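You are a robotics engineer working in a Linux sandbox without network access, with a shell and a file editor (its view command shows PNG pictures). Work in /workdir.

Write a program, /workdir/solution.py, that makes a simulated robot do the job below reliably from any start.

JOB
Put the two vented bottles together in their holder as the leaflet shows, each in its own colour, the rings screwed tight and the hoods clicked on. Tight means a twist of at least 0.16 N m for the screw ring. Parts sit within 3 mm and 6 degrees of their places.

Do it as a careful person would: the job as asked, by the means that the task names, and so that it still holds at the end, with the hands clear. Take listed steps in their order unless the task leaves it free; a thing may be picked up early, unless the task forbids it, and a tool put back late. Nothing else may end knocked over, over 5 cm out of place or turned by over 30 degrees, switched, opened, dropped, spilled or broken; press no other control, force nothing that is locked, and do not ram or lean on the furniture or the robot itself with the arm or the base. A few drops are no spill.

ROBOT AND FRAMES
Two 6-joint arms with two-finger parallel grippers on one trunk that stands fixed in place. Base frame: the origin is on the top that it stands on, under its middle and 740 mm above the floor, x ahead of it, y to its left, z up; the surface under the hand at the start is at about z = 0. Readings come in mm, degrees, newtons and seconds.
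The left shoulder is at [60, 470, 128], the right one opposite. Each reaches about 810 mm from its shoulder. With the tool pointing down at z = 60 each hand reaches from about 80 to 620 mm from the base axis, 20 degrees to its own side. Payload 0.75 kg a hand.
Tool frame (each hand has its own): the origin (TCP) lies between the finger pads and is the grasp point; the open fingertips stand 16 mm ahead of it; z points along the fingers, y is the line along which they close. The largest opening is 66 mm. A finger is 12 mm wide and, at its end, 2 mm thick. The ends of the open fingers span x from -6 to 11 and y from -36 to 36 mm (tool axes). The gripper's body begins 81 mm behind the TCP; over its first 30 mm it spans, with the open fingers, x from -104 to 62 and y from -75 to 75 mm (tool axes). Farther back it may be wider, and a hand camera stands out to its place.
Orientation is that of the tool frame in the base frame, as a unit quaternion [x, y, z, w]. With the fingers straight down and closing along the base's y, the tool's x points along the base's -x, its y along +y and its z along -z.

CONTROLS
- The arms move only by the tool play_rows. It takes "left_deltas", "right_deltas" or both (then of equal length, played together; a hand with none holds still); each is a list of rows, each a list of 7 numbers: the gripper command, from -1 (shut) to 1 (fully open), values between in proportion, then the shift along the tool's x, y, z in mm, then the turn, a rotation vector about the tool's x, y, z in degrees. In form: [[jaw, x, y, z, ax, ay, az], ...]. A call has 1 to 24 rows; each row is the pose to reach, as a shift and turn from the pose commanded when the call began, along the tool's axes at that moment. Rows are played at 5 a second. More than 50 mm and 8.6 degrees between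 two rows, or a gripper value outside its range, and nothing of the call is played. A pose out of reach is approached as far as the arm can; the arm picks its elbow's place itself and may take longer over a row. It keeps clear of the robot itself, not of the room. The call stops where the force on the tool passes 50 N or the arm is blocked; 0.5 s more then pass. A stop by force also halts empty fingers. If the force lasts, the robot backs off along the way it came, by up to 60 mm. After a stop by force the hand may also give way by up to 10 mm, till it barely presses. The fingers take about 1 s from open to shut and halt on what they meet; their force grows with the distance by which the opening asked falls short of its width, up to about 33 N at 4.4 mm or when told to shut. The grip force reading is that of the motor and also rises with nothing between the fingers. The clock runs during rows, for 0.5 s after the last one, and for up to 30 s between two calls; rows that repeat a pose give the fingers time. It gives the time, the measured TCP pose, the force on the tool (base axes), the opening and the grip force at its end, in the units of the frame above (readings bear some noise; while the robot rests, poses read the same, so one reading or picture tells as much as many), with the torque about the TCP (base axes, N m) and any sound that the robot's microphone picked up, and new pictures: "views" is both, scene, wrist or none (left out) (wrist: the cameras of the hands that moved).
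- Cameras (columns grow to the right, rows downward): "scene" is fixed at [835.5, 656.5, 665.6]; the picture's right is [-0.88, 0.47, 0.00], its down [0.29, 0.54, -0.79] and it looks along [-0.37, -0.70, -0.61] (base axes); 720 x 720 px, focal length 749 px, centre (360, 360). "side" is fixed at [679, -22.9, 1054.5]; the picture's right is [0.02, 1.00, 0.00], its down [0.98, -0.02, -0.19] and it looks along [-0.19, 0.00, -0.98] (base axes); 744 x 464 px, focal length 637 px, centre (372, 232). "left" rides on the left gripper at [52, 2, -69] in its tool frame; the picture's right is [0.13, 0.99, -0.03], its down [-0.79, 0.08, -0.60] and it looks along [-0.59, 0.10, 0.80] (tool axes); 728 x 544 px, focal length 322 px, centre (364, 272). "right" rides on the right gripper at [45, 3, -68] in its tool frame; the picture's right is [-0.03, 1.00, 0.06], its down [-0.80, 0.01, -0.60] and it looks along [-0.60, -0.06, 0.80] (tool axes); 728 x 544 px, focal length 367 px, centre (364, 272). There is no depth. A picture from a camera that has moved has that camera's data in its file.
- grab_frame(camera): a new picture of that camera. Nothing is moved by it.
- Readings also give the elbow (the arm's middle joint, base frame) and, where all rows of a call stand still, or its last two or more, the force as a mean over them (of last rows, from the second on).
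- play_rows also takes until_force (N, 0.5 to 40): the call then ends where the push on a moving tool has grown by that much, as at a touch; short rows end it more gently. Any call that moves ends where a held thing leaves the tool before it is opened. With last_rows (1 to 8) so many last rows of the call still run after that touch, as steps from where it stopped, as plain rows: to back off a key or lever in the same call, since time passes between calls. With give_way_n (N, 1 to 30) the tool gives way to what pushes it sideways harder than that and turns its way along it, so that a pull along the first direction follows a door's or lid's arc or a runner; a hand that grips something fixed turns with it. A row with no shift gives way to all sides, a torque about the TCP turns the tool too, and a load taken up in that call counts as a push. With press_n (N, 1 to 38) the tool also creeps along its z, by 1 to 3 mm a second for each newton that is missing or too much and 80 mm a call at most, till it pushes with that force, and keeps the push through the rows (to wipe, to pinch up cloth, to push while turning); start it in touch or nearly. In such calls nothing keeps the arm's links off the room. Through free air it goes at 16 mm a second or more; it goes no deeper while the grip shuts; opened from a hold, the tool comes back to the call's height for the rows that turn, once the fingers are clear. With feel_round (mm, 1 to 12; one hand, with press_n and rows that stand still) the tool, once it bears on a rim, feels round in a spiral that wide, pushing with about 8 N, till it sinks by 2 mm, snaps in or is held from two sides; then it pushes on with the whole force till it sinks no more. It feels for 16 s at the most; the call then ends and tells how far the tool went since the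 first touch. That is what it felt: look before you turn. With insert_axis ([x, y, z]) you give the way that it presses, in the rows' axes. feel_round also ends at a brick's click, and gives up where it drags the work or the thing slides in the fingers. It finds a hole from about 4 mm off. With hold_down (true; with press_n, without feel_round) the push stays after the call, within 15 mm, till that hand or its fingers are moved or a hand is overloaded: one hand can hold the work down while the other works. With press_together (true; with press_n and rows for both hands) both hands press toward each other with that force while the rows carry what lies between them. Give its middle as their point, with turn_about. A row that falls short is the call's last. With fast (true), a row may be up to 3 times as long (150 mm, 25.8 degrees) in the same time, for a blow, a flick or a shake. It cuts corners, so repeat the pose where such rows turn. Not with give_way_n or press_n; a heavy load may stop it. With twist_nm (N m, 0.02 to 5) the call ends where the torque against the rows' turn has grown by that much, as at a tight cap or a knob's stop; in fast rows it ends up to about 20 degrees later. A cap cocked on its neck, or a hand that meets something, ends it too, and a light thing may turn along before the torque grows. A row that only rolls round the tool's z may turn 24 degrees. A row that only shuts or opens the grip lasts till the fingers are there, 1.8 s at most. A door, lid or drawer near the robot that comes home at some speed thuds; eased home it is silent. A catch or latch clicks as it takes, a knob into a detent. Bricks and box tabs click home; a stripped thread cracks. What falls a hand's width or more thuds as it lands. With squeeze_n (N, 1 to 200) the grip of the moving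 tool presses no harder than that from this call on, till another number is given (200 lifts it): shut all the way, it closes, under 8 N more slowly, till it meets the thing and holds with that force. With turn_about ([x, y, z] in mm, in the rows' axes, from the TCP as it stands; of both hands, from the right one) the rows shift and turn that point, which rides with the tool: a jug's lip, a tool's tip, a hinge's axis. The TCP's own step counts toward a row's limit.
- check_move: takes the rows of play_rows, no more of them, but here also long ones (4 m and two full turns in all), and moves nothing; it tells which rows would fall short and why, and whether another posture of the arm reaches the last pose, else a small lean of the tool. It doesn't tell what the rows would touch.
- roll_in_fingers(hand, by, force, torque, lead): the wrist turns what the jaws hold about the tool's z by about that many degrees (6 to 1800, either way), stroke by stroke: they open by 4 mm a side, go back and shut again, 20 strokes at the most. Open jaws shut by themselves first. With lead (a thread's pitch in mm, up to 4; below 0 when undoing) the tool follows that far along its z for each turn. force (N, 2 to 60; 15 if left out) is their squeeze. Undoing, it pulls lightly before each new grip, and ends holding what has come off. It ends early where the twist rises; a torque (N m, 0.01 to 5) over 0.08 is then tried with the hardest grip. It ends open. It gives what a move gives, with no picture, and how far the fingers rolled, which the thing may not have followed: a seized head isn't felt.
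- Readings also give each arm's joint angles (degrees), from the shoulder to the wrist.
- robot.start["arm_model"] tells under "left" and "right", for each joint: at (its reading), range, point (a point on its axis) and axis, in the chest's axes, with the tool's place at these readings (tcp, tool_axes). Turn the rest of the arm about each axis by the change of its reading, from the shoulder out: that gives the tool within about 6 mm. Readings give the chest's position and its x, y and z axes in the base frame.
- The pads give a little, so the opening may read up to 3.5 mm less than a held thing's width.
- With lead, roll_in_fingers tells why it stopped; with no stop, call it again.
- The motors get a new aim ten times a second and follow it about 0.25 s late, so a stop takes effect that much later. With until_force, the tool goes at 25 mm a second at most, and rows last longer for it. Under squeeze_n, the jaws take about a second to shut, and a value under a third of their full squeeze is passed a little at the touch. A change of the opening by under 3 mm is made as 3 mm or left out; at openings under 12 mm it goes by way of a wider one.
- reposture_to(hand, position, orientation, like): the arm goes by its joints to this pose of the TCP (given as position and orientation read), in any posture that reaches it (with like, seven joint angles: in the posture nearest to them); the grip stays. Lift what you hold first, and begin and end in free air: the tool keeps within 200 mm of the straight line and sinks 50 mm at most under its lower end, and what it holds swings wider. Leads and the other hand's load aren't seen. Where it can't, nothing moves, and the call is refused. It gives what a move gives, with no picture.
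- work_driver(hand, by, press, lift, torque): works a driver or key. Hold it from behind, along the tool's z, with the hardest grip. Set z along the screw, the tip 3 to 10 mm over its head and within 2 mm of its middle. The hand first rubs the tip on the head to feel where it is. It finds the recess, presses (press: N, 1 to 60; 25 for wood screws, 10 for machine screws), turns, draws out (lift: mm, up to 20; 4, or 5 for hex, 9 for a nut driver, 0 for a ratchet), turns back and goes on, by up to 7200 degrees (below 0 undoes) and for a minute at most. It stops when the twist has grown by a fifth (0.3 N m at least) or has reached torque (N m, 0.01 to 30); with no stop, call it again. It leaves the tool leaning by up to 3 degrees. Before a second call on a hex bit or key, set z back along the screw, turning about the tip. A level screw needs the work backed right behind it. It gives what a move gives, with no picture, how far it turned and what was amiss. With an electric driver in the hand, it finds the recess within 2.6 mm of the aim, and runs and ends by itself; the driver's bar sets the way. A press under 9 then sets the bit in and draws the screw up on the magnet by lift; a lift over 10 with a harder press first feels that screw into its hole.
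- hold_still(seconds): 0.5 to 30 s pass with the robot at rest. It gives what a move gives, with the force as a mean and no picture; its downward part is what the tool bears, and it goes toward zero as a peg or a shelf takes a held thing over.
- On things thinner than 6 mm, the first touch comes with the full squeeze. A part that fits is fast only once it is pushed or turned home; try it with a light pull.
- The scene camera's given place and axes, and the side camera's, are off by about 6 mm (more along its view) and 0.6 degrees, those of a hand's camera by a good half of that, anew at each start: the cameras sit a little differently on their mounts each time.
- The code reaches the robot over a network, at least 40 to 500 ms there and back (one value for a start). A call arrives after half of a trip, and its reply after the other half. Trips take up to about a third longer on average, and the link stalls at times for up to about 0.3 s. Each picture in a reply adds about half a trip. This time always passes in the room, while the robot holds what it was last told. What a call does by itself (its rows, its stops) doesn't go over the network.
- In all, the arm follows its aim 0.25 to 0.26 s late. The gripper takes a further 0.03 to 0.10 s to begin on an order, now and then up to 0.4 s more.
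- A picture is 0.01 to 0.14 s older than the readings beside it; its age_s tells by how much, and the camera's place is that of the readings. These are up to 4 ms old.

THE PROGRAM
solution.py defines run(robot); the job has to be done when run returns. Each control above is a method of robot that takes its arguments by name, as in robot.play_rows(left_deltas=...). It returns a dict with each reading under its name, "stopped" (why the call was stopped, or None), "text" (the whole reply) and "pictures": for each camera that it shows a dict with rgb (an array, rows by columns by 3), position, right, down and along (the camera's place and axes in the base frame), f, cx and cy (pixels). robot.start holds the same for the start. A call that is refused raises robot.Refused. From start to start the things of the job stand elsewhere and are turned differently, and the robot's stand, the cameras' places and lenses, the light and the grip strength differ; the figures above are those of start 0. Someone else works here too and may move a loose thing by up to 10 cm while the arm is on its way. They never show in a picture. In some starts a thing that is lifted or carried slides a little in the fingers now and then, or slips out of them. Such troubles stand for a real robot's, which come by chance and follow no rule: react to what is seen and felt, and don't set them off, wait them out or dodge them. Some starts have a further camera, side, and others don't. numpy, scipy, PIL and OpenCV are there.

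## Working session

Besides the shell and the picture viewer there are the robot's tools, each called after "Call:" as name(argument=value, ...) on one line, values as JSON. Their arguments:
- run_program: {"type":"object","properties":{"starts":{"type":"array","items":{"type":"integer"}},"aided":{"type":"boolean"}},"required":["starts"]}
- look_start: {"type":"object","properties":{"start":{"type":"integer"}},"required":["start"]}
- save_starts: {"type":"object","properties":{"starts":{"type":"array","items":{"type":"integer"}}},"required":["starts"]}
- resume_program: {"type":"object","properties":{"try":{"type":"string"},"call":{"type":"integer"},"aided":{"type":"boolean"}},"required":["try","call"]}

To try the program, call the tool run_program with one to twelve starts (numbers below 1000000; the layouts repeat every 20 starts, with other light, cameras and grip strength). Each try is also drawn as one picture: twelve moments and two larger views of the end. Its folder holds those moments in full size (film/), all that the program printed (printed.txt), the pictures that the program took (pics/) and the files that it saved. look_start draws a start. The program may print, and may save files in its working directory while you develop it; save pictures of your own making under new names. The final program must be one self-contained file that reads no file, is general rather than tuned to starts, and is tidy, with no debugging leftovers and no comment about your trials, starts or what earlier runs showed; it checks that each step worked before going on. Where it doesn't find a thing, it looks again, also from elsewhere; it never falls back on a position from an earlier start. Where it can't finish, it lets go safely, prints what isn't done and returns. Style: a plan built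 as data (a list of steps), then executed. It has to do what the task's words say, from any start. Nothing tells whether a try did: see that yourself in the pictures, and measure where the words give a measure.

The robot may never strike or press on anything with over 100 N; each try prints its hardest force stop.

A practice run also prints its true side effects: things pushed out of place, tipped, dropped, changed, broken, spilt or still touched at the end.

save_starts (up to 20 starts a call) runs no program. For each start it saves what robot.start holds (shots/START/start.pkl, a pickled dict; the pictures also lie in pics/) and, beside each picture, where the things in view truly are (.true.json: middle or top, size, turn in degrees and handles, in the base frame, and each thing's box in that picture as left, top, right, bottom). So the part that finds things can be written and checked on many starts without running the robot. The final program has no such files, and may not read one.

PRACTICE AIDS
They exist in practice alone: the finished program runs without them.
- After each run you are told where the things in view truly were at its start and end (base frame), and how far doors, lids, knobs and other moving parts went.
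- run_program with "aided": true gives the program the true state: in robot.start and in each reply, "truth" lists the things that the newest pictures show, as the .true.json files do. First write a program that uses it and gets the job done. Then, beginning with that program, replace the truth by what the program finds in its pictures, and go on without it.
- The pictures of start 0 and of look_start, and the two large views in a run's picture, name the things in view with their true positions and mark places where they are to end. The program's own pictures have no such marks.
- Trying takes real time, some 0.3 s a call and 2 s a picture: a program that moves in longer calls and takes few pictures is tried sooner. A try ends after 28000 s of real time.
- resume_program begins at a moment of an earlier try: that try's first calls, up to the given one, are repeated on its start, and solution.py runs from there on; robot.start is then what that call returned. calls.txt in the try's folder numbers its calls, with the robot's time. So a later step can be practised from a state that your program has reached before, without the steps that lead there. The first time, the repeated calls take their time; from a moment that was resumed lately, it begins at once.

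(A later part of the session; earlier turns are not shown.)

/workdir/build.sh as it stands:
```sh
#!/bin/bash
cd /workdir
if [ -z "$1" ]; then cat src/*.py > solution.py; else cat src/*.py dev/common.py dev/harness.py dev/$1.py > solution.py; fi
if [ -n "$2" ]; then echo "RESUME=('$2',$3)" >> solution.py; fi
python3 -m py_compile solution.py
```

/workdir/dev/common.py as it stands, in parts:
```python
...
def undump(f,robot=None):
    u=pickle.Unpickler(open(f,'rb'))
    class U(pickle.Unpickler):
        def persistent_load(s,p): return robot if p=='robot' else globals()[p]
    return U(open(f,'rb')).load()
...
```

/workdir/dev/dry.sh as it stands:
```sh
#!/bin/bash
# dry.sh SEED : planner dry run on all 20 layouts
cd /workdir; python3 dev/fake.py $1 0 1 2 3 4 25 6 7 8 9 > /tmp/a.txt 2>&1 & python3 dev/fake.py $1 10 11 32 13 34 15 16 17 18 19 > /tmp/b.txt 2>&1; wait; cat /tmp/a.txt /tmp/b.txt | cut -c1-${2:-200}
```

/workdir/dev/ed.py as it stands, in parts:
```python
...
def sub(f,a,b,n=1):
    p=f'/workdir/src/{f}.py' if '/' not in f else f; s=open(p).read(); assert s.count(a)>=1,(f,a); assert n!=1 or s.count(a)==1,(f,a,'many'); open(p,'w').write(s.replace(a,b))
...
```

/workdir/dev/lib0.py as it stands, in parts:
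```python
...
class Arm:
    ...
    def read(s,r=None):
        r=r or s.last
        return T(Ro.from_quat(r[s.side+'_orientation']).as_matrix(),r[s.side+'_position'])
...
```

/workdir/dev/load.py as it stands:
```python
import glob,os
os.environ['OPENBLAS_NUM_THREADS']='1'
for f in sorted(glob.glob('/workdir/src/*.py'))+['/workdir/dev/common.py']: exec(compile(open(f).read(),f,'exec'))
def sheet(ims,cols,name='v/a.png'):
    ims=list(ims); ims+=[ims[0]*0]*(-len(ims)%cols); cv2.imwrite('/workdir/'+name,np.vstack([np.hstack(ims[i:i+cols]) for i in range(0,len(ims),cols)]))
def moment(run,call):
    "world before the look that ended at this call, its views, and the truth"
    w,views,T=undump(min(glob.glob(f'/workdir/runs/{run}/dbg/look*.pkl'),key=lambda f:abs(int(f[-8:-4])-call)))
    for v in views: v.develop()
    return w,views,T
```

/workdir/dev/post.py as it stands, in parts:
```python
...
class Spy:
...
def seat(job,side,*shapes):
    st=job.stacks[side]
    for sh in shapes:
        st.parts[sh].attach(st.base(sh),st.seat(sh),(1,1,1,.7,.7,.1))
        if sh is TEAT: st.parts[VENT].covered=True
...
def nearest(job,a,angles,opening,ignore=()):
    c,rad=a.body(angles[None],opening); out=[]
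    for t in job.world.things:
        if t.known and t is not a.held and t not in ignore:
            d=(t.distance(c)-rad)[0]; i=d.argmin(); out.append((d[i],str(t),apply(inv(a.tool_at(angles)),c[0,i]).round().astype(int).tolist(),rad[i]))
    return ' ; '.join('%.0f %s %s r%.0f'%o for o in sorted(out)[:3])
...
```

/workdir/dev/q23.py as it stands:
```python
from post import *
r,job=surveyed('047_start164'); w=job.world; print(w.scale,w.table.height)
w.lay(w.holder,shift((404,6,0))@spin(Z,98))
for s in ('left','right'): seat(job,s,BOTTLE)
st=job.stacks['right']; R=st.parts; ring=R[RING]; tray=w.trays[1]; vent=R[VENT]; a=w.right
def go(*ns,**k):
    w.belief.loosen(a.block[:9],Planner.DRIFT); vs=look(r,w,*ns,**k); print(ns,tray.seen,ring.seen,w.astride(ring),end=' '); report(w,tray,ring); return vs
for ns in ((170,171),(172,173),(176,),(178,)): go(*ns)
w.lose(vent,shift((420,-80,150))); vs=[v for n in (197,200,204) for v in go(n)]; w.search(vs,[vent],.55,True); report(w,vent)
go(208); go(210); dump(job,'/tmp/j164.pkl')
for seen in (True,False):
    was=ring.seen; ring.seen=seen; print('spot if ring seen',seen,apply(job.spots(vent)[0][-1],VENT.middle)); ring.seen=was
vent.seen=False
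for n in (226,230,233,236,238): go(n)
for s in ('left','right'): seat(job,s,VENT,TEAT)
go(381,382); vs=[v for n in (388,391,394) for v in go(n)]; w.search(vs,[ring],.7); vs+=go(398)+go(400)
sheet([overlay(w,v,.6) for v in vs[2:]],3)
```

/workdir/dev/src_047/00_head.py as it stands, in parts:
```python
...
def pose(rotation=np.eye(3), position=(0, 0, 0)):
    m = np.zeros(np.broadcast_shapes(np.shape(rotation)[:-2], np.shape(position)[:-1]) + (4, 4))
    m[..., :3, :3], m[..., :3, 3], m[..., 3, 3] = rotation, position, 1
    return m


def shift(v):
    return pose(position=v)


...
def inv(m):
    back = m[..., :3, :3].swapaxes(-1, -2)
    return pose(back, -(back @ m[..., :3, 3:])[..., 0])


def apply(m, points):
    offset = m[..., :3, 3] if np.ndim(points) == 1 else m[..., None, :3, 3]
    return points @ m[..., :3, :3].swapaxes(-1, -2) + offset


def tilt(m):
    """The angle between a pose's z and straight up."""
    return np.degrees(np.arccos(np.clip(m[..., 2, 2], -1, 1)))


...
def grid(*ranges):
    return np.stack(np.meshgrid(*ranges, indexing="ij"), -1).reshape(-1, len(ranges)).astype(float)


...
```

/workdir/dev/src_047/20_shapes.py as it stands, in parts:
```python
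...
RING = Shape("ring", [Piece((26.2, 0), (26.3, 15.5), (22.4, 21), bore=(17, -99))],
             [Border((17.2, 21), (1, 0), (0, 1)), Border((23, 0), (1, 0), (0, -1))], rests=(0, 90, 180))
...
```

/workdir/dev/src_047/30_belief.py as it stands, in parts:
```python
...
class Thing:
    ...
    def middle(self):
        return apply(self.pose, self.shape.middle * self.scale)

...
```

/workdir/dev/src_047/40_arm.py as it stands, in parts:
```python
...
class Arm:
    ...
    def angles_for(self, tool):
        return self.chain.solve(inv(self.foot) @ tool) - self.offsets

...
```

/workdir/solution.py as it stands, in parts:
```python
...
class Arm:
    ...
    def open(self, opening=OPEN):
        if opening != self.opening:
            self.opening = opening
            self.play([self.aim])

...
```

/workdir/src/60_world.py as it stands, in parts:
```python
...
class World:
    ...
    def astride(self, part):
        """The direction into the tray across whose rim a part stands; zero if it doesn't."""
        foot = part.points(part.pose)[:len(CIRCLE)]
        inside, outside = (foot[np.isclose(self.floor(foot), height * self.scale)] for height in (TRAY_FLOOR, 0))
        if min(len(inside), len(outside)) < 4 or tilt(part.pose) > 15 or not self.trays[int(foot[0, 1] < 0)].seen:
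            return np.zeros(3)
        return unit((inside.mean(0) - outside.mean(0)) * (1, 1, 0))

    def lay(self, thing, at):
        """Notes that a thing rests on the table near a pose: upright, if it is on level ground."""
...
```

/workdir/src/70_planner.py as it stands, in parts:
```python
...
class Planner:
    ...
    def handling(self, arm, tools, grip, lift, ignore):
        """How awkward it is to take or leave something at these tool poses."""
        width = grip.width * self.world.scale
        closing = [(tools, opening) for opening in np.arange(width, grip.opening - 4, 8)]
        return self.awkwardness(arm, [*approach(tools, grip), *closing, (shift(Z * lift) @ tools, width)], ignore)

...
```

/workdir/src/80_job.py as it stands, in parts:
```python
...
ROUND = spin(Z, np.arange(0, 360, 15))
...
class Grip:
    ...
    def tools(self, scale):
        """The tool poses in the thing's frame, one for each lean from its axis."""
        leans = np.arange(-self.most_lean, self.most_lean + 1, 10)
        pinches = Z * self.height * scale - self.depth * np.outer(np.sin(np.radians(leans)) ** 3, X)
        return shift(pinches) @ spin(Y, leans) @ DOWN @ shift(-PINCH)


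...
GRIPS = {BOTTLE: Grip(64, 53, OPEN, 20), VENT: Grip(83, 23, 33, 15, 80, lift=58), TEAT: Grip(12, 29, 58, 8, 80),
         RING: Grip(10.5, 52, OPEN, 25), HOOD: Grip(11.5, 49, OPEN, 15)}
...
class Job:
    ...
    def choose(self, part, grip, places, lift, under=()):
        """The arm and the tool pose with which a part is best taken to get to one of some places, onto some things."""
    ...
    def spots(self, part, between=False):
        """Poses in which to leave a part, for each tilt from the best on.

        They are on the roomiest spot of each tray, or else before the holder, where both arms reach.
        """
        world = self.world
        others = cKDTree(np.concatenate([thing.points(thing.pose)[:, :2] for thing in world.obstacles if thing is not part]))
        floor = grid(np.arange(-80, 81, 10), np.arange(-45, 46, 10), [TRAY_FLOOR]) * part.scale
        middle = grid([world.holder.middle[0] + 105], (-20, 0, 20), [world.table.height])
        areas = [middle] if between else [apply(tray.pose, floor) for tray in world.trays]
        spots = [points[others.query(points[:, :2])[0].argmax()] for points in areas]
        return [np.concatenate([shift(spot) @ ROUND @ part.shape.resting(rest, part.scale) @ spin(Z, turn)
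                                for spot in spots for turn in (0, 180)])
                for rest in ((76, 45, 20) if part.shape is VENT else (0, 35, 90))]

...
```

```bash
cd /workdir && cat src/60_world.py
```

```text
# ---------------------------------------------------------------- finding and following things

COLOURS = ("teal", "orange")
BEFORE_ARM = np.array([480, 310, 0])  # the middle of where the left arm works; the right one mirrors it
HELD = (1.5, 0.5, 1.5, 0.7, 1, 0.7)  # the spread of a part's pose between the pads
WIDE, NARROW = (20, 14, 9, 6, 4, 3), (5, 4, 3, 3)  # how many pixels off each round of a fit looks for edges


class World:
    """The arms and the things, as far as the pictures have told about them."""

    SCALE_SPREAD = (0.04,)

    def __init__(self, robot):
        self.belief = Belief()
        self.left, self.right = self.arms = [Arm(robot, side, self.belief) for side in ("left", "right")]
        self.table, self.scale_block = Table(self.belief), self.belief.add(self.SCALE_SPREAD)
        self.holder, self.leaflet = Thing(self, HOLDER, "pale"), Thing(self, LEAFLET, "pale")
        self.trays = [Thing(self, TRAY, "pale") for _ in COLOURS]
        self.parts = [Thing(self, shape, tint or colour) for colour in COLOURS for shape, tint
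                      in ((BOTTLE, None), (VENT, "blue"), (TEAT, "latex"), (RING, None), (HOOD, None))]
        self.things = [*self.trays, self.holder, self.leaflet, *self.parts]
        self.random = np.random.default_rng(0)

    @property
    def scale(self):
        return 0.98 + self.belief.value[self.scale_block[0]]

    @property
    def in_sight(self):
        return [thing for thing in self.things if thing.known and not thing.covered]

    @property
    def obstacles(self):
        """All things that were ever found: a lost one may well still be about where it was."""
        return [thing for thing in self.things if thing.parent]

    @property
    def loose(self):
        return [thing for thing in self.things if thing.parent is self.table]

    def other(self, arm):
        return self.right if arm.side == "left" else self.left

    def arm_near(self, point):
        return self.left if point[1] > 0 else self.right

    def floor(self, points):
        """The height above the table of what lies under points: a tray, its rim or the holder's plate."""
        heights = np.zeros(len(points))
        for thing in (*self.trays, self.holder):
            if thing.parent:
                local = apply(inv(thing.pose), points)[:, :2] / self.scale
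                radius = norm(np.maximum(abs(local) - thing.shape.pieces[0].stretch, 0), axis=1)
                heights += (np.where(radius < 3, PLATE, 0) if thing is self.holder
                            else np.select([radius < 10, radius < 15], [TRAY_FLOOR, TRAY_RIM]))
        return heights * self.scale

    def astride(self, part):
        """The direction into the tray across whose rim a part stands; zero if it doesn't."""
        foot = part.points(part.pose)[:len(CIRCLE)]
        inside, outside = (foot[np.isclose(self.floor(foot), height * self.scale)] for height in (TRAY_FLOOR, 0))
        if min(len(inside), len(outside)) < 4 or tilt(part.pose) > 15 or not self.trays[int(foot[0, 1] < 0)].seen:
            return np.zeros(3)
        return unit((inside.mean(0) - outside.mean(0)) * (1, 1, 0))

    def lay(self, thing, at):
        """Notes that a thing rests on the table near a pose: upright, if it is on level ground."""
        middle = shift(thing.shape.middle * thing.scale)
        level = levelled(at @ middle) @ inv(middle)
        floor = self.floor(thing.points(level)[:len(CIRCLE)]) * thing.shape.round
        level[2, 3] = self.table.height + floor[0]
        if not thing.shape.round:
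            thing.attach(self.table, level, (30, 30, 0.1, 0.03, 0.03, 10))
        elif tilt(at) < 12 and np.ptp(floor) < 0.5 and abs(level[2, 3] - at[2, 3]) < 7:
            thing.attach(self.table, level, (30, 30, 0.25, 0.3, 0.3, 0.3))
        else:
            thing.attach(self.table, at, (30, 30, 5, 8, 8, 8))

    def lose(self, thing, at):
        """Notes that a thing has to be looked for, first of all near a pose."""
        self.lay(thing, at)
        thing.seen = False

    def fit(self, views, things, reaches, fingers=False):
        """Moves the unknowns until the outlines of things lie on the edges in the views.

        A hand's view of its own load counts only where that load is fitted by itself.
        Where a bottle's band faces away, its clear body tells whether it is there.
        """
        for reach in reaches:
            rows, evidence = [np.zeros((0, len(self.belief.value) + 1))], dict.fromkeys(things, Evidence())
            for view in views:
                view.aim()
                poses = {thing: thing.pose for thing in self.in_sight}
                silhouettes = [s for thing, at in poses.items() for s in view.silhouettes(thing, at)]
                free, camera = view.free(), view.arm.camera_twists()
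                if fingers:
                    rows.append(self.equations(view, view.fingertips(), view.arm.twists() - camera, reach)[0])
                for thing in things:
                    outlines = view.outlines(thing, poses[thing], silhouettes)
                    telling = thing.tint if outlines.get(thing.tint, (None, 0))[1] >= 8 else "clear"
                    for outline, count in outlines.values():
                        outline = outline.only(view.shows(view.project(outline.points)[0], free))
                        if len(outline.points) < 8:
                            continue
                        origin = poses[thing][:3, 3] if thing.shape.scales else None
                        equations, support = self.equations(view, outline, thing.twists() - camera, reach, origin)
                        if thing is not view.arm.held or len(things) == 1:
                            rows.append(equations)
                        if norm(outline.points - view.camera[:3, 3], axis=1).mean() < SIGHT:
                            shown = len(outline.points) / count
                            evidence[thing] += (Evidence(shown, shown * support) if outline.tint == telling
                                                else Evidence(clear=shown * support))
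            rows = np.concatenate(rows)
            information = rows[:, :-1].T @ rows[:, :-1]
            self.belief.improve(information, rows[:, :-1].T @ rows[:, -1])
        for view in views:
            view.aim()
        return information, evidence

    def equations(self, view, outline, twists, reach, origin=None):
        """Weighted rows (slopes, then miss) for an outline, and the share of it that has an edge."""
        wrenches = view.wrenches(outline)
        doubt = np.sqrt(((wrenches @ (twists @ self.belief.covariance @ twists.T)) * wrenches).sum(1).max())
        reach = int(min(reach, 4 + 3 * doubt))
        miss, quality = view.measure(outline, reach)
        noise = np.hypot(max(0.7, reach / 4), 0.4 * norm(wrenches[:, :3], axis=1))
        support = np.mean(quality * ramp(abs(miss) / noise, 2.2, 1.2))
        weight = quality / (1 + (miss / noise / 1.5) ** 2) ** 2 * ramp(support, 0.1, 0.4)
        weight *= {"clear": 0.15, "pale": 0.5}.get(outline.tint, 1.0)
        slopes = wrenches @ twists
        if origin is not None:
            slopes[:, self.scale_block[0]] = (wrenches[:, :3] * (outline.points - origin)).sum(1) / self.scale
        return np.c_[slopes, miss] * (np.sqrt(weight) / noise)[:, None], support

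    def sight_in(self, views):
        """Tries out places of one hand's camera until the fingers are where its views show them."""
        shifts, merit = grid(*[np.arange(-12, 13)] * 3), 0
        for view in views:
            view.aim()
            outline = view.fingertips()
            pixels, _ = view.project(outline.points - (shifts @ view.arm.pose[:3, :3].T)[:, None])
            inside, outside = (view.tinted(pixels + off * outline.normals, "dark") for off in (-4, 4))
            merit += (inside - outside).sum(1)
        self.belief.value[views[0].arm.block[12:15]] += shifts[np.argmax(merit)]
        self.belief.accept(self.fit(views, [], NARROW, fingers=True)[0])

    def register(self, views):
        """Tries out values of the unknowns until the known things are roughly where the views show them."""
        self.belief.value, lines = self.belief.mean.copy(), []
        for view in views:
            view.aim()
            silhouettes = [s for thing in self.in_sight for s in view.silhouettes(thing, thing.pose)]
            free, camera = view.free(), view.arm.camera_twists()
            lines += [(view, free, outline.only(slice(None, None, 3)), thing.twists() - camera)
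                      for thing in self.in_sight for outline, _ in view.outlines(thing, thing.pose, silhouettes).values()
                      if outline.tint == thing.tint and len(outline.points) > 8]
        best = np.zeros(len(self.belief.value))
        for spread in (1.3, 0.7, 0.35, 0.15) if lines else ():
            trials = self.random.multivariate_normal(best, self.belief.covariance * spread ** 2, 1500, check_valid="ignore")
            merit = 0
            for view, free, outline, twists in lines:
                moves = trials @ twists.T
                found, shown = view.match(outline, apply(pose(rot(np.degrees(moves[:, 3:])), moves[:, :3]), outline.points), 6, free)
                merit += (found - 0.2 * shown) * len(outline.points)
            best = trials[np.argsort(-merit)[:3]].mean(0)
        self.belief.value += best

    def guess_white(self, views):
        """Takes one camera's white to be a little warmer than the coolest greys before its arm, where a tray is."""
        arm, greys = views[0].arm, [np.ones((2, 3))]
        points = grid(np.arange(-100, 80, 6), np.arange(-120, 120, 6), [0]) + BEFORE_ARM * (1, arm.sign, 1)
        for view in views:
            pixels, _ = view.project(points)
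            colours = sample(view.raw, pixels)[view.shows(pixels, view.free())]
            top = colours.max(1)
            greys.append(colours[(colours.min(1) > 0.65 * top) & (top > 50) & (top < 250)])
        greys = unit(np.concatenate(greys))
        coolest = greys[np.argsort(greys[:, 0] - greys[:, 2])[:len(greys) // 2]]
        arm.white[:] = np.median(coolest, 0) * (1.06, 1, 0.94) * 3 ** 0.5
        for view in views:
            view.develop()

    def balance(self, views):
        """Learns each camera's white from the holder and the leaflet."""
        whites = {arm.side: [[arm.white]] for arm in self.arms}
        for view in views:
            white = [s for thing in (self.holder, self.leaflet) if thing.seen for s in view.silhouettes(thing, thing.pose)]
            usable = ~view.free(white) & view.free() & (view.tints["pale"] > 128) & (view.raw.max(2) < 250)
            whites[view.arm.side].append(view.raw[usable] + 1.0)
        for arm in self.arms:
            arm.white[:] = np.median(unit(np.concatenate(whites[arm.side])), 0) * 3 ** 0.5
        for view in views:
            view.develop()

    def match(self, sights, thing, at, offsets, slack, doubt):
        """How well a thing's outline fits some (view, free pixels) at each offset from a pose."""
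        tally = np.zeros((2, len(offsets)))
        for view, free in sights:
            outline, count = view.outlines(thing, at, view.silhouettes(thing, at)).get(thing.tint, (None, 0))
            if count > 8:
                outline = outline.only(slice(None, None, max(1, count // 40)))
                tally += view.match(outline, outline.points + offsets[:, None], slack, free)
        return tally[0] / (tally[1] + doubt)

    def resting(self, views, thing, rests):
        """For each patch of the table and each attitude, how well a thing fits there at best, and where."""
        shape = thing.shape
        slack, step = (2, 3.0) if shape.round else (6, 8.0)
        offsets = grid(*[np.arange(-10, 10) * step] * 2, [0])
        cells = grid(np.arange(90, 800, 20 * step), np.arange(-800, 801, 20 * step), [self.table.height])
        cells[:, 2] += self.floor(cells).clip(0, TRAY_FLOOR) * shape.round
        sights = [(view, view.free([s for other in self.in_sight for s in view.silhouettes(other, other.pose)
                                    if not s.backdrop or other is self.leaflet or not shape.round])) for view in views]
        worth = [view.busy(cells + shape.middle, shape.extent + 14 * step, thing.tint, slack, free)
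                 for view, free in sights]
        for (cell, *worthy), attitude in itertools.product(zip(cells, *worth), shape.attitudes(rests, thing.scale)):
            if any(worthy):
                at = shift(cell) @ attitude
                merit = self.match(itertools.compress(sights, worthy), thing, at, offsets, slack, len(views) ** 0.5 / 4)
                yield merit.max(), shift(offsets[merit.argmax()]) @ at

    def leaning(self, views, thing, near):
        """For each lean, how well a part fits at best near a pose, and where."""
        offsets = grid(np.arange(-21, 22, 3), np.arange(-21, 22, 3), np.arange(-9, 19, 3))
        sights, middle = [(view, view.free()) for view in views], shift(thing.shape.middle * thing.scale)
        for lean in grid([0], [0], [0], *[np.arange(-42, 43, 14)] * 2, [0]):
            at = nudged(near @ middle, lean) @ inv(middle)
            merit = self.match(sights, thing, at, offsets, 2, len(views) ** 0.5 / 4)
            yield merit.max(), shift(offsets[merit.argmax()]) @ at

    def candidates(self, views, thing, toppled):
        """A few distinct poses at which a thing's outline fits the views best, and the one where it last was."""

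        def best():
            kept = []
            for merit, at in sorted(found, key=lambda entry: -entry[0]):
                if merit < 0.15 or len(kept) == 4:
                    break
                if all(norm(thing.points(at) - thing.points(rival), axis=1).mean() > 15 for rival in kept):
                    kept.append(at)
            return kept + [thing.pose] if thing.parent else kept

        found = list(self.resting(views, thing, thing.shape.rests if toppled else (0,)))
        for near in best() if toppled and thing.shape.round else ():
            found += self.leaning(views, thing, near)
        return best()

    def trial(self, views, thing, at):
        """Fits a thing near a pose. Tells how well, and where from the first camera, but notes nothing."""
        share = 0.8 if thing is self.holder and not self.leaflet.seen else 0.55  # their corners look alike
        saved, state, shape = copy.deepcopy(vars(self.belief)), dict(vars(thing)), thing.shape
        lean = 0.1 if not shape.round else 3 if tilt(at) < 1 else 8
        thing.attach(self.table, at, (15, 15, 3 if shape.round else 0.1, lean, lean, 10))
        evidence = self.fit(views, [thing], NARROW if shape.round else WIDE[1:])[1][thing]
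        filling = np.concatenate([[1], *(view.filling(thing) for view in views)]).mean()
        merit = evidence.support * ramp(evidence.shown / len(views) ** 0.5, 0.2, share) * ramp(filling, 0.2, 0.7)
        if shape is BOTTLE:  # its band alone looks the same either way up
            merit *= 0.7 + 0.3 * ramp(evidence.clear / (evidence.shown + 0.01), 0.1, 0.4)
        seen_as = inv(views[0].arm.camera) @ thing.pose
        vars(self.belief).update(saved)
        vars(thing).update(state)
        for view in views:
            view.aim()
        return merit, seen_as

    def search(self, views, things, least, toppled=False):
        """Looks for those of these things that are lost; also for toppled ones, if asked."""
        finds, kinds = [], {(thing.tint, thing.shape.name): thing for thing in things if not thing.seen}
        for kind, thing in sorted(kinds.items()):
            finds += [(*self.trial(views, thing, at), kind) for at in self.candidates(views, thing, toppled)]
        for merit, seen_as, kind in sorted(finds, key=lambda entry: -entry[0]):
            at = views[0].camera @ seen_as
            lost = [thing for thing in things
                    if not thing.seen and (thing.tint, thing.shape.name) == kind and self.possible(thing, at)]
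            if merit > least and lost:
                self.lay(lost[0], at)
                self.belief.accept(self.fit(views, lost[:1], NARROW if lost[0].shape.round else WIDE)[0])

    def possible(self, thing, at):
        """Whether a pose is not taken by something else; a tray also has to stand before its arm."""
        middle = apply(at, thing.shape.middle * thing.scale)
        if thing in self.trays and norm(middle - BEFORE_ARM * (1, self.arms[self.trays.index(thing)].sign, 1)) > 210:
            return False
        return all(norm((other.middle - middle)[:2]) > (25 if thing.shape.round else 120) for other in self.in_sight
                   if other.shape.round == thing.shape.round and (other.parent is self.table or other.shape is thing.shape))

    def follow_load(self, arm, views):
        """Notes how a held part has slid or tipped between the pads, which squash it a little.

        The other hand's view is trusted only as to the tipping.
        """
        part, tool, merit = arm.held, arm.pose, 0
        slides = grid(np.arange(-12, 13), [0], np.arange(-12, 13)) @ tool[:3, :3].T
        turns = grid(np.arange(-32, 33, 4), np.arange(-16, 17, 4)) @ [Y, np.cross(Y, part.local[:3, 2])]
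        turned = pose(rot(turns), PINCH) @ shift(-PINCH) @ part.local
        squashed = np.diag([1, 0.92 if part.shape is TEAT else 0.97, 1, 1]) @ turned
        for view, free in ((view, view.free()) for view in views):
            fits = np.array([self.match([(view, free)], part, at, slides, 4, 0.1) for at in tool @ squashed])
            merit = merit + (fits if view.arm.held else fits.max(1, keepdims=True))
        doubt = np.add.outer(0.07 * np.sqrt(norm(turns, axis=1)), 0.035 * np.sqrt(norm(slides, axis=1)))
        turn, slide = np.unravel_index(np.argmax(merit - doubt * len(views) ** 0.5), doubt.shape)
        if doubt[turn, slide]:
            part.attach(arm, shift(slides[slide]) @ tool @ turned[turn], HELD)

    def look(self, *arms):
        """Takes a picture with each arm, and brings the model up to date. Returns the views."""
        views = [View(arm, self.other(arm)) for arm in arms]
        for arm in arms:
            if arm.held:
                self.follow_load(arm, views)
        self.update(views, WIDE)
        return views

    def update(self, views, reaches, fingers=False):
        """Fits the known things to views. Loose ones are lost if neither they nor their load show as they should."""
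        information, evidence = self.fit(views, self.in_sight, reaches, fingers)
        if reaches is WIDE and sum(evidence.values(), Evidence()).support < 0.5:
            self.register(views)
            information, evidence = self.fit(views, self.in_sight, reaches)
        self.belief.accept(information)
        for thing in self.things:
            thing.evidence = evidence.get(thing, Evidence())
        for thing in self.loose:
            load = [part.evidence for part in self.parts if thing is self.holder and isinstance(part.parent, Thing)]
            if thing.evidence.lacking and sum(load, thing.evidence).lacking:
                thing.seen = False

    def calibrate(self, views):
        """Learns the arms' errors afresh from the first views. Tells whether all large things were found in them."""
        for thing in self.things:
            thing.parent, thing.seen = None, False
        self.belief.value[:] = 0
        self.doubt(views)
        for arm in self.arms:
            own = [view for view in views if view.arm.side == arm.side]
            self.sight_in(own)
            self.guess_white(own)
        waiting = list(views)
        for least, view in itertools.product((0.72, 0.58), views):
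            if view in waiting:
                self.register([view])
                information, evidence = self.fit([view], self.in_sight, WIDE)
                evidence = sum(evidence.values(), Evidence())
                if evidence.shown > 0.5 and evidence.support > 0.55:
                    self.belief.accept(information)
                    waiting.remove(view)
                else:
                    self.belief.value = self.belief.mean.copy()
            view.aim()
            self.search([view], [self.trays[view.arm.side == "right"]], least)
            self.search([view], [self.holder], 0.88)
        self.adjust(views)
        for thing in self.in_sight:
            thing.seen = thing.evidence.support > 0.55
        self.search(views, [self.holder], 0.7)
        self.balance(views)
        self.search(views, [*self.trays, self.leaflet], 0.4)
        self.balance(views)
        return all(thing.seen for thing in (*self.trays, self.holder, self.leaflet))

    def doubt(self, views):
        """Drops all that is known, but keeps it as a first guess."""
        for view in views:
            self.belief.forget(view.arm.wobble, Arm.WOBBLE)
        for arm in self.arms:
            self.belief.forget(arm.block, Arm.SPREAD)
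        self.belief.forget(self.table.block, Table.SPREAD)
        self.belief.forget(self.scale_block, self.SCALE_SPREAD)
        for thing in self.in_sight:
            self.lay(thing, thing.pose)

    def adjust(self, views):
        """Fits everything anew to all these views together."""
        self.doubt(views)
        self.update(views, (8, *NARROW), fingers=True)

    def discover(self, views):
        """Finds the parts in the first views."""
        self.search(views, self.parts, 0.62)
        self.search(views, self.parts, 0.55, toppled=True)
        self.adjust(views)

    def read_leaflet(self, views):
        """The colours of the left and the right bottle in the leaflet's picture from above, if it shows."""
        panel = grid(np.arange(108, 208), np.arange(-150, -50), [0])
        points = apply(self.leaflet.pose @ LEAFLET_FACE, panel)
        votes = np.zeros((len(COLOURS), len(panel)))
        for view in views:
            pixels, depth = view.project(points)
            shown = view.shows(pixels, view.free()) & (depth > 50)
            votes += [(view.tinted(pixels, colour) > 0.6) * shown for colour in COLOURS]
        if votes.sum(1).min() > 50:
            return [COLOURS[i] for i in np.argsort(-votes @ points[:, 1] / votes.sum(1))]
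```

```bash
cd /workdir/dev && cat > q24.py <<'E'
from post import *
r=Spy('047_start165')
job=undump('/tmp/j165b.pkl',r); w=job.world; st=job.stacks['right']; ring=st.parts[RING]
print('holder',w.holder.middle,'ring',ring.middle,'leaflet',w.leaflet.middle)
for dx in (0,10,20,30,45):
    p=ring.pose; w.lay(ring,shift((dx,0,0))@p)
    ch=job.choose(ring,GRIPS[RING],st.seat(RING)@ROUND,57,st.seated)
    if ch:
        arm,tool=ch; print(dx,'choice',arm.side,round(180-tilt(tool)),arm.angles_for(tool).round())
        for b in (65,32,0): print('   ',b,nearest(job,arm,arm.angles_for(tool@shift(-Z*b)),66,[ring]))
    else: print(dx,None)
    w.lay(ring,p)
job=undump('/tmp/j165a.pkl',r); w=job.world; st=job.stacks['right']; ring=st.parts[RING]
print('a: holder',w.holder.middle,'ring',ring.middle,tilt(ring.pose),w.astride(ring))
print(job.choose(ring,GRIPS[RING],st.seat(RING)@ROUND,57,st.seated))
grip=GRIPS[RING]; tools=grip.tools(ring.scale)[:,None]; ig=[*w.arms,ring]
a=job.planner.handling(w.left,ring.pose@ROUND@tools,grip,grip.lift,ig).min(1); b=job.planner.handling(w.left,st.seat(RING)@ROUND@tools,grip,57,ig+st.seated).min(1)
print(np.c_[np.arange(-180,181,10),a,b].round())
E
time python3 q24.py
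```

```text
holder [426.5  -8.0  18.1] ring [530.0  -0.9  12.2] leaflet [270.1 -12.5 134.4]
0 choice left 40 [-35.0 -21.0  33.0 -42.0  60.0  68.0]
    65 26 orange bottle [-14, -69, -58] r0 ; 26 latex teat [-14, -69, -58] r0 ; 26 blue vent [-14, -69, -58] r0
    32 18 latex teat [-14, -75, -81] r0 ; 18 orange bottle [-14, -75, -81] r0 ; 18 blue vent [-14, -75, -81] r0
    0 13 orange bottle [14, -72, -70] r0 ; 13 latex teat [-10, -54, -102] r23 ; 14 blue vent [-10, -54, -102] r23
10 choice right 50 [ 33.0 -22.0  40.0  51.0  54.0 -84.0]
    65 28 teal bottle [-14, 69, -58] r0 ; 28 blue vent [-14, 69, -58] r0 ; 28 latex teat [-14, 69, -58] r0
    32 18 teal bottle [-14, 69, -58] r0 ; 19 blue vent [-14, 72, -70] r0 ; 19 latex teat [-14, 72, -70] r0
    0 10 teal bottle [-14, 75, -81] r0 ; 13 holder [38, 69, -58] r0 ; 14 blue vent [-10, 54, -102] r23
20 choice left 40 [-36.0 -24.0  38.0 -37.0  49.0  54.0]
    65 24 latex teat [-14, -69, -58] r0 ; 24 orange bottle [-14, -69, -58] r0 ; 24 blue vent [-14, -69, -58] r0
    32 15 latex teat [-10, -54, -102] r23 ; 15 orange bottle [-10, -54, -102] r23 ; 16 blue vent [-10, -54, -102] r23
    0 11 orange bottle [15, -54, -102] r23 ; 15 holder [38, -69, -58] r0 ; 15 latex teat [15, -54, -102] r23
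30 choice right 40 [ 36.0 -23.0  39.0  32.0  48.0 123.0]
    65 19 teal bottle [-14, -72, -70] r0 ; 19 blue vent [-14, -72, -70] r0 ; 19 latex teat [-14, -72, -70] r0
    32 12 teal bottle [-10, -54, -102] r23 ; 12 blue vent [-10, -54, -102] r23 ; 13 latex teat [-10, -54, -102] r23
    0 8 teal bottle [-10, -54, -102] r23 ; 13 blue vent [-10, -54, -102] r23 ; 13 latex teat [-10, -54, -102] r23
45 choice right 50 [ 34.0 -22.0  41.0  48.0  42.0 -71.0]
    65 29 teal bottle [-14, 75, -81] r0 ; 29 blue vent [-14, 75, -81] r0 ; 29 latex teat [-14, 75, -81] r0
    32 23 teal bottle [15, 75, -81] r0 ; 24 holder [41, 72, -70] r0 ; 26 blue vent [-10, 54, -102] r23
    0 18 holder [40, 54, -102] r23 ; 21 teal bottle [15, 54, -102] r23 ; 21 leaflet [50, 188, -389] r32
a: holder [426.4  -8.2  18.2] ring [563.2 215.8  15.0] 0.5964110668815584 [0.0 0.0 0.0]
(<load.Arm object at 0x7f4a0d73b9d0>, array([[ -0.6,  -0.6,   0.5, 561.0],
       [ -0.4,   0.8,   0.4, 214.3],
       [ -0.7,  -0.0,  -0.8,  25.2],
       [  0.0,   0.0,   0.0,   1.0]]))
[[-180.0    inf    inf]
 [-170.0    inf    inf]
 [-160.0    inf    inf]
 [-150.0    inf    inf]
 [-140.0    inf    inf]
 [-130.0    inf    inf]
 [-120.0    inf    inf]
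 [-110.0    inf    inf]
 [-100.0    inf    inf]
 [ -90.0    inf    inf]
 [ -80.0    inf    inf]
 [ -70.0    inf    inf]
 [ -60.0    inf    inf]
 [ -50.0  113.0    inf]
 [ -40.0  101.0   42.0]
 [ -30.0   91.0   61.0]
 [ -20.0   73.0    inf]
 [ -10.0   54.0    inf]
 [   0.0   43.0    inf]
 [  10.0   60.0    inf]
 [  20.0   89.0    inf]
 [  30.0    inf   75.0]
 [  40.0    inf   87.0]
 [  50.0    inf    inf]
 [  60.0    inf    inf]
 [  70.0    inf    inf]
 [  80.0    inf    inf]
 [  90.0    inf    inf]
 [ 100.0    inf    inf]
 [ 110.0    inf    inf]
 [ 120.0    inf    inf]
 [ 130.0    inf    inf]
 [ 140.0    inf    inf]
 [ 150.0    inf    inf]
 [ 160.0    inf    inf]
 [ 170.0    inf    inf]
 [ 180.0    inf    inf]]
real	0m3.998s
user	0m3.704s
sys	0m0.199s
```

```bash
cd /workdir/dev && time python3 q23.py 2>&1 | cut -c1-200
```

```text
1.0160805678659721 0.7800994436486357
(170, 171) True True [0.0 0.0 0.0] tray [ 518.0 -270.0   26.0] t0 1.1/0.75 | teal ring [ 564.0 -208.0   14.0] t0 1.0/0.90
(172, 173) True True [0.0 0.0 0.0] tray [ 518.0 -270.0   26.0] t0 1.1/0.76 | teal ring [ 563.0 -208.0   14.0] t0 1.0/0.89
(176,) True True [0.0 0.0 0.0] tray [ 518.0 -270.0   26.0] t0 0.6/0.89 | teal ring [ 563.0 -208.0   14.0] t0 1.0/0.96
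(178,) True True [0.0 0.0 0.0] tray [ 518.0 -270.0   26.0] t0 0.5/0.86 | teal ring [ 563.0 -208.0   14.0] t0 1.0/0.95
(197,) True True [0.0 0.0 0.0] tray [ 518.0 -269.0   26.0] t0 0.1/0.76 | teal ring [ 563.0 -208.0   14.0] t0 0.0/0.00
(200,) True False [0.0 0.0 0.0] tray [ 518.0 -269.0   26.0] t0 0.4/0.33 | teal ring [ 564.0 -208.0   14.0] t0 1.0/0.22
(204,) True False [0.0 0.0 0.0] tray [ 518.0 -269.0   26.0] t0 0.9/0.89 | teal ring [ 564.0 -208.0   14.0] t0 0.0/0.00
blue vent [ 511.0 -231.0   44.0] t137 0.0/0.00
(208,) True False [0.0 0.0 0.0] tray [ 518.0 -269.0   26.0] t0 0.4/0.93 | teal ring [ 564.0 -208.0   14.0] t0 0.0/0.00
(210,) True False [0.0 0.0 0.0] tray [ 518.0 -269.0   26.0] t0 0.3/0.90 | teal ring [ 564.0 -208.0   15.0] t0 0.0/0.00
spot if ring seen True [ 477.6 -348.2   18.3]
spot if ring seen False [ 477.6 -348.2   18.3]
(226,) False False [0.0 0.0 0.0] tray [ 518.0 -269.0   26.0] t0 0.5/0.04 | teal ring [ 564.0 -208.0   15.0] t0 0.0/0.00
(230,) False False [0.0 0.0 0.0] tray [ 518.0 -269.0   26.0] t0 0.0/0.00 | teal ring [ 564.0 -208.0   15.0] t0 0.0/0.00
(233,) False False [0.0 0.0 0.0] tray [ 518.0 -269.0   26.0] t0 0.0/0.00 | teal ring [ 564.0 -208.0   15.0] t0 0.0/0.00
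(236,) False False [0.0 0.0 0.0] tray [ 518.0 -269.0   26.0] t0 0.0/0.00 | teal ring [ 564.0 -208.0   15.0] t0 0.0/0.00
(238,) False False [0.0 0.0 0.0] tray [ 518.0 -269.0   26.0] t0 0.0/0.00 | teal ring [ 564.0 -208.0   15.0] t0 0.0/0.00
(381, 382) False False [0.0 0.0 0.0] tray [ 518.0 -269.0   26.0] t0 0.0/0.00 | teal ring [ 564.0 -208.0   15.0] t0 0.0/0.00
(388,) False False [0.0 0.0 0.0] tray [ 518.0 -269.0   26.0] t0 0.0/0.00 | teal ring [ 564.0 -208.0   15.0] t0 0.0/0.00
(391,) False False [0.0 0.0 0.0] tray [ 518.0 -269.0   26.0] t0 0.0/0.00 | teal ring [ 564.0 -208.0   15.0] t0 0.0/0.00
(394,) False False [0.0 0.0 0.0] tray [ 518.0 -269.0   26.0] t0 0.0/0.00 | teal ring [ 564.0 -208.0   15.0] t0 0.0/0.00
(398,) False True [0.0 0.0 0.0] tray [ 518.0 -269.0   26.0] t0 0.0/0.00 | teal ring [ 611.0 -210.0   16.0] t1 1.0/0.96
(400,) False True [0.0 0.0 0.0] tray [ 518.0 -269.0   26.0] t0 0.0/0.00 | teal ring [ 611.0 -210.0   16.0] t1 1.0/0.96
real	0m15.518s
user	0m15.165s
sys	0m0.235s
```

```bash
cd /workdir && python3 - <<'E'
import sys; sys.path.insert(0,'dev')
from ed import sub
sub('src/80_job.py','''        middle = grid([world.holder.middle[0] + 105], (-20, 0, 20), [world.table.height])
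        areas = [middle] if between else [apply(tray.pose, floor) for tray in world.trays]
''','''        middle = [grid([world.holder.middle[0] + ahead], (-20, 0, 20), [world.table.height]) for ahead in (105, 130, 155)]
        areas = middle if between else [apply(tray.pose, floor) for tray in world.trays]
''')
E
cat dev/ed.py | head -20; grep -n "ahead" src/80_job.py; sed -n 1,200p dev/fake.py
```

```text
import re
def sub(f,a,b,n=1):
    p=f'/workdir/src/{f}.py' if '/' not in f else f; s=open(p).read(); assert s.count(a)>=1,(f,a); assert n!=1 or s.count(a)==1,(f,a,'many'); open(p,'w').write(s.replace(a,b))
def func(f,name,new):
    "replace a whole def (method or function) by new text"
    p=f'/workdir/src/{f}.py' if '/' not in f else f; s=open(p).read(); ms=list(re.finditer(r'^( *)def %s\(.*?(?=\n\n+(?: {0,4}(?:def |class |@|# ---)|[A-Z_]+.* = )|\n*\Z)'%name,s,re.S|re.M)); assert len(ms)==1,(f,name,len(ms)); m=ms[0]
    open(p,'w').write(s[:m.start()]+new.strip('\n')+s[m.end():] if new.strip() else s[:m.start()].rstrip('\n')+s[m.end():])
263:        middle = [grid([world.holder.middle[0] + ahead], (-20, 0, 20), [world.table.height]) for ahead in (105, 130, 155)]
"planner-only dry run on the saved layouts: no vision, ideal arms"
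from load import *
sys.path.insert(0,'/workdir'); import tr,re
class Fake:
    class Refused(Exception): pass
    def __init__(s,st):
        s.start=tr.start(st); s.r={k:v for k,v in s.start.items() if k!='pictures'}; s.r['text']=''; s.r['stopped']=None; s.rows=s.calls=0
        s.ch={a:Chain(s.start['arm_model'][a],np.array(s.start['chest position'])) for a in('left','right')}
        s.cmd={a:s.ch[a].tool(s.ch[a].from_reading(s.r[a+'_joint angles'])) for a in s.ch}
    def set(s,a,T):
        s.cmd[a]=T; q=s.ch[a].solve(T); assert norm(gap(s.ch[a].tool(q),T))<1.5,'reach'; assert (q>s.ch[a].low).all() and (q<s.ch[a].high).all(),('limits',q)
        arm=s.w.left if a=='left' else s.w.right; b=arm.band(q)-arm.trim; q=np.clip(arm.angles,q+b[0],q+b[1]); T=s.ch[a].tool(q); s.calls+=1
        s.r=dict(s.r); s.r[a+'_position']=T[:3,3]; s.r[a+'_orientation']=Rotation.from_matrix(T[:3,:3]).as_quat(); s.r[a+'_joint angles']=s.ch[a].to_reading(q); s.r[a+'_ft_torque']=[0,0,.3*(arm.opening==0)]; return s.r
    def reposture_to(s,hand,position,orientation,like): return s.set(hand,pose(Rotation.from_quat(orientation).as_matrix(),position))
    def play_rows(s,**k):
        for a in s.ch:
            if a+'_deltas' not in k: continue
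            R=np.array(k[a+'_deltas']); P=np.r_[[np.eye(4)],pose(rot(R[:,4:]),R[:,1:4])]; d=inv(P[:-1])@P[1:]; s.rows+=len(R); assert len(R)<=24
            assert norm(d[:,:3,3],axis=1).max()<50; rv=rotvec(d); assert ((norm(rv,axis=1)<8.6)|((norm(rv[:,:2],axis=1)<.01)&(abs(rv[:,2])<24))).all(),rv
            s.set(a,s.cmd[a]@P[-1]); s.r[a+'_width']=(R[-1,0]+1)*33 if R[-1,0]>-1 else s.width
        return s.r
def setup(st,seed=0):
    rng=np.random.default_rng(st+100*seed); r=Fake(st); job=Job(r); w=r.w=job.world; T=tr.truth(st); r.looks=0
    tray=[t for t in T if 'tray' in t['name']][0]; sc=tray['size'][0]/280; w.belief.value[w.scale_block]=sc-.98; z0=w.belief.value[w.table.block[0]]=tray['centre'][2]-24.5*sc; w.belief.mean=w.belief.value.copy()
    ts=sorted((np.array(t['centre'])*(1,1,0) for t in T if 'tray' in t['name']),key=lambda c:c[1])
    if seed>=10 and len(ts)==2:
        yaw=rng.uniform(-9,9); mid=(rng.uniform(415,530),rng.uniform(-85,70),0); dy=yaw+90-bearing(ts[1]-ts[0]); G=shift(mid)@spin(Z,dy)@shift(-(ts[0]+ts[1])/2)
        T=[dict(t,centre=apply(G,np.array(t['centre'])),yaw=t['yaw']+dy) for t in T]; r.tag='(%.0f %.0f %.0f)'%(*mid[:2],yaw)
    for name in ('tray','holder','leaflet','bottle','vent','teat','ring','hood'):
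        ts=sorted((t for t in T if NAME.get(t['name'])==name),key=lambda t:-t['centre'][1]); xs=[x for x in w.things if x.shape.name==name]
        if len(ts)!=len(xs): return None
        if name!='tray' and rng.random()<.5: xs=xs[::-1]
        for t,x in zip(ts,xs):
            yaw=t['yaw'] if name=='tray' else t['yaw']%180 if not x.shape.round else rng.random()*360
            at=shift(t['centre'])@spin(Z,yaw)@spin(Y,t['tilt'])@shift(-x.shape.middle*x.scale)
            if t['tilt']>30: at[2,3]+=z0-x.points(at)[:,2].min()+min(3.5,w.floor(x.points(at)[-1:])[0])
            w.lay(x,at)
    def look(*arms): r.looks+=len(arms); [setattr(x,'evidence',Evidence(1,1)) for x in w.things]; return []
    w.look=look
    def search(views,things,*a,**k):
        for x in things: x.seen=True
    w.search=search; circle=job.planner.circle; job.planner.circle=lambda *a,**k:circle(*a,**k) or [0]
    ci=job.close_in
    def close_in(thing,grip,arm,tool): r.width=grip.width*sc; ci(thing,grip,arm,tool); r.notes.append('%s:%s%.0f'%(thing.shape.name[:3],arm.side[0],180-tilt(tool)))
    job.close_in=close_in; r.notes=[]; lg=job.let_go
    def let_go(arm,*a): r.notes[-1]+='>%.0f'%(180-tilt(arm.pose)); arm.heard='snap'*(arm.opening==14); return lg(arm,*a)
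    job.let_go=let_go
    for a in w.arms: a.jump(lookout(a,-1))
    job.stacks={a.side:Stack(w,a.sign,c) for a,c in zip(w.arms,COLOURS[::-1])}
    job.confirm=lambda p,s:p.attach(s.base(p.shape),s.seat(p.shape),np.ones(6)); job.home=w.holder.pose; sl=job.slide
    def slide(homeward):
        sl(homeward); r.notes[-1]+='H'*homeward
    job.slide=slide
    return r,job
if __name__=='__main__':
    out=sys.stdout; sys.stdout=open(os.devnull,'w'); pr=lambda *a:print(*a,file=out,flush=True); Arm.push=lambda *a:0; FOLLOW=Arm.follow
    for st in map(int,sys.argv[2:]):
        o=setup(st,int(sys.argv[1]))
        if not o: pr(st,'incomplete truth'); continue
        r,job=o; t=time.time(); h0=job.world.holder.pose
        rooms=[]
        def follow(a,path,free=True):
            c,rad=a.body(np.array(path),66); rooms.append(((job.world.leaflet.distance(c)-rad).min(),s.text.replace('the ','')[:14].replace(' ','_'),a.tool_at(path[-1])[2,3])); FOLLOW(a,path,free)
        Arm.follow=follow
        for s in plan(job):
            try:
                for k in range(4):
                    if not s.done(): s.act()
            except Trouble as e:
                r.notes.append('FAIL[%s]'%e)
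                for a in job.world.arms:
                    if a.held: a.held.seen=False; a.held=None
        pr(st,getattr(r,'tag',''),'c%d'%r.calls,'reach %.0f'%job.reach,'room %.0f %s z%.0f'%min(rooms),'scr %.0f'%min([x[0] for x in rooms if 'screw' in x[1] and x[2]<140]+[99]),*[n for n in r.notes if 'FAIL' in n or 'H' in n or max(map(int,re.findall(r'\d+',n)))>35])
```

```bash
cd /workdir && time dev/dry.sh 1 160; cd dev; cat > q25.py <<'E'
from post import *
r=Spy('047_start165')
job=undump('/tmp/j165a.pkl',r); w=job.world; st=job.stacks['right']; ring=st.parts[RING]; grip=GRIPS[RING]
sp=job.spots(ring,True)[0]; arm,tool=job.choose(ring,grip,sp,20); local=inv(tool)@ring.pose
c=job.planner.handling(arm,sp@inv(local),grip,20,[ring]); print(arm.side,180-tilt(tool),sp[c.argmin()][:3,3],c.reshape(3,-1).min(1))
E
python3 q25.py
```

```text
0  c224 reach 540 room 9 screw_left_rin z150 scr 9 hoo:l40>39
1  c237 reach 546 room 28 fit_right_bott z68 scr 38
2  c247 reach 546 room 16 fit_left_teat z250 scr 34 ven:l15>69 hol:l60>60H
3  c249 reach 546 room 12 fit_right_bott z73 scr 27 ven:l36>50 hol:r60>60H
4  c244 reach 546 room 13 fit_right_ring z125 scr 26 hol:l60>60H
25 incomplete truth
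6  c244 reach 546 room 16 fit_right_bott z68 scr 17 ven:l6>80 hol:r60>60H
7  c270 reach 546 room 4 fit_left_bottl z72 scr 13 ven:l12>54 ven:l16>59 hol:l60>60H
8  c249 reach 546 room 13 fit_right_ring z111 scr 38 ven:l16>59 hol:r60>60H
9  c245 reach 549 room 4 fit_left_bottl z76 scr 15 hol:r60>60H
10  c239 reach 546 room 16 fit_left_bottl z73 scr 36 ven:l3>80 hol:l60>60H
11  c238 reach 546 room 7 fit_left_bottl z77 scr 18 ven:l6>70
32 incomplete truth
13  c247 reach 550 room 14 bring_holder_w z27 scr 30 ven:l19>69 hol:r60>60H
34  c243 reach 555 room 1 bring_holder_w z30 scr 9 bot:l50>49 ven:l21>59 hol:r60>60H
15  c242 reach 546 room 13 fit_left_bottl z71 scr 17 ven:l38>40 hol:r60>60H
16  c238 reach 546 room 11 fit_left_bottl z72 scr 29 hol:l60>60H
17  c245 reach 546 room 12 bring_holder_w z25 scr 26 hol:l60>60H
18  c250 reach 546 room 17 bring_holder_w z31 scr 27 ven:l37>49 hol:l60>60H
19  c275 reach 549 room 13 fit_left_bottl z74 scr 26 ven:l16>60 hol:r60>60H
left 40.561036361226144 [556.4   0.0   2.9] [106.4  72.6 225.6]
real	2m13.534s
user	4m9.774s
sys	0m10.126s
```

```bash
cd /workdir && ./build.sh && python3 -c "import ast;ast.parse(open('solution.py').read())" && python3 -m pyflakes solution.py 2>/dev/null; awk 'length>125' solution.py | wc -l; cp -r src dev/src_048
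```

```text
1
```

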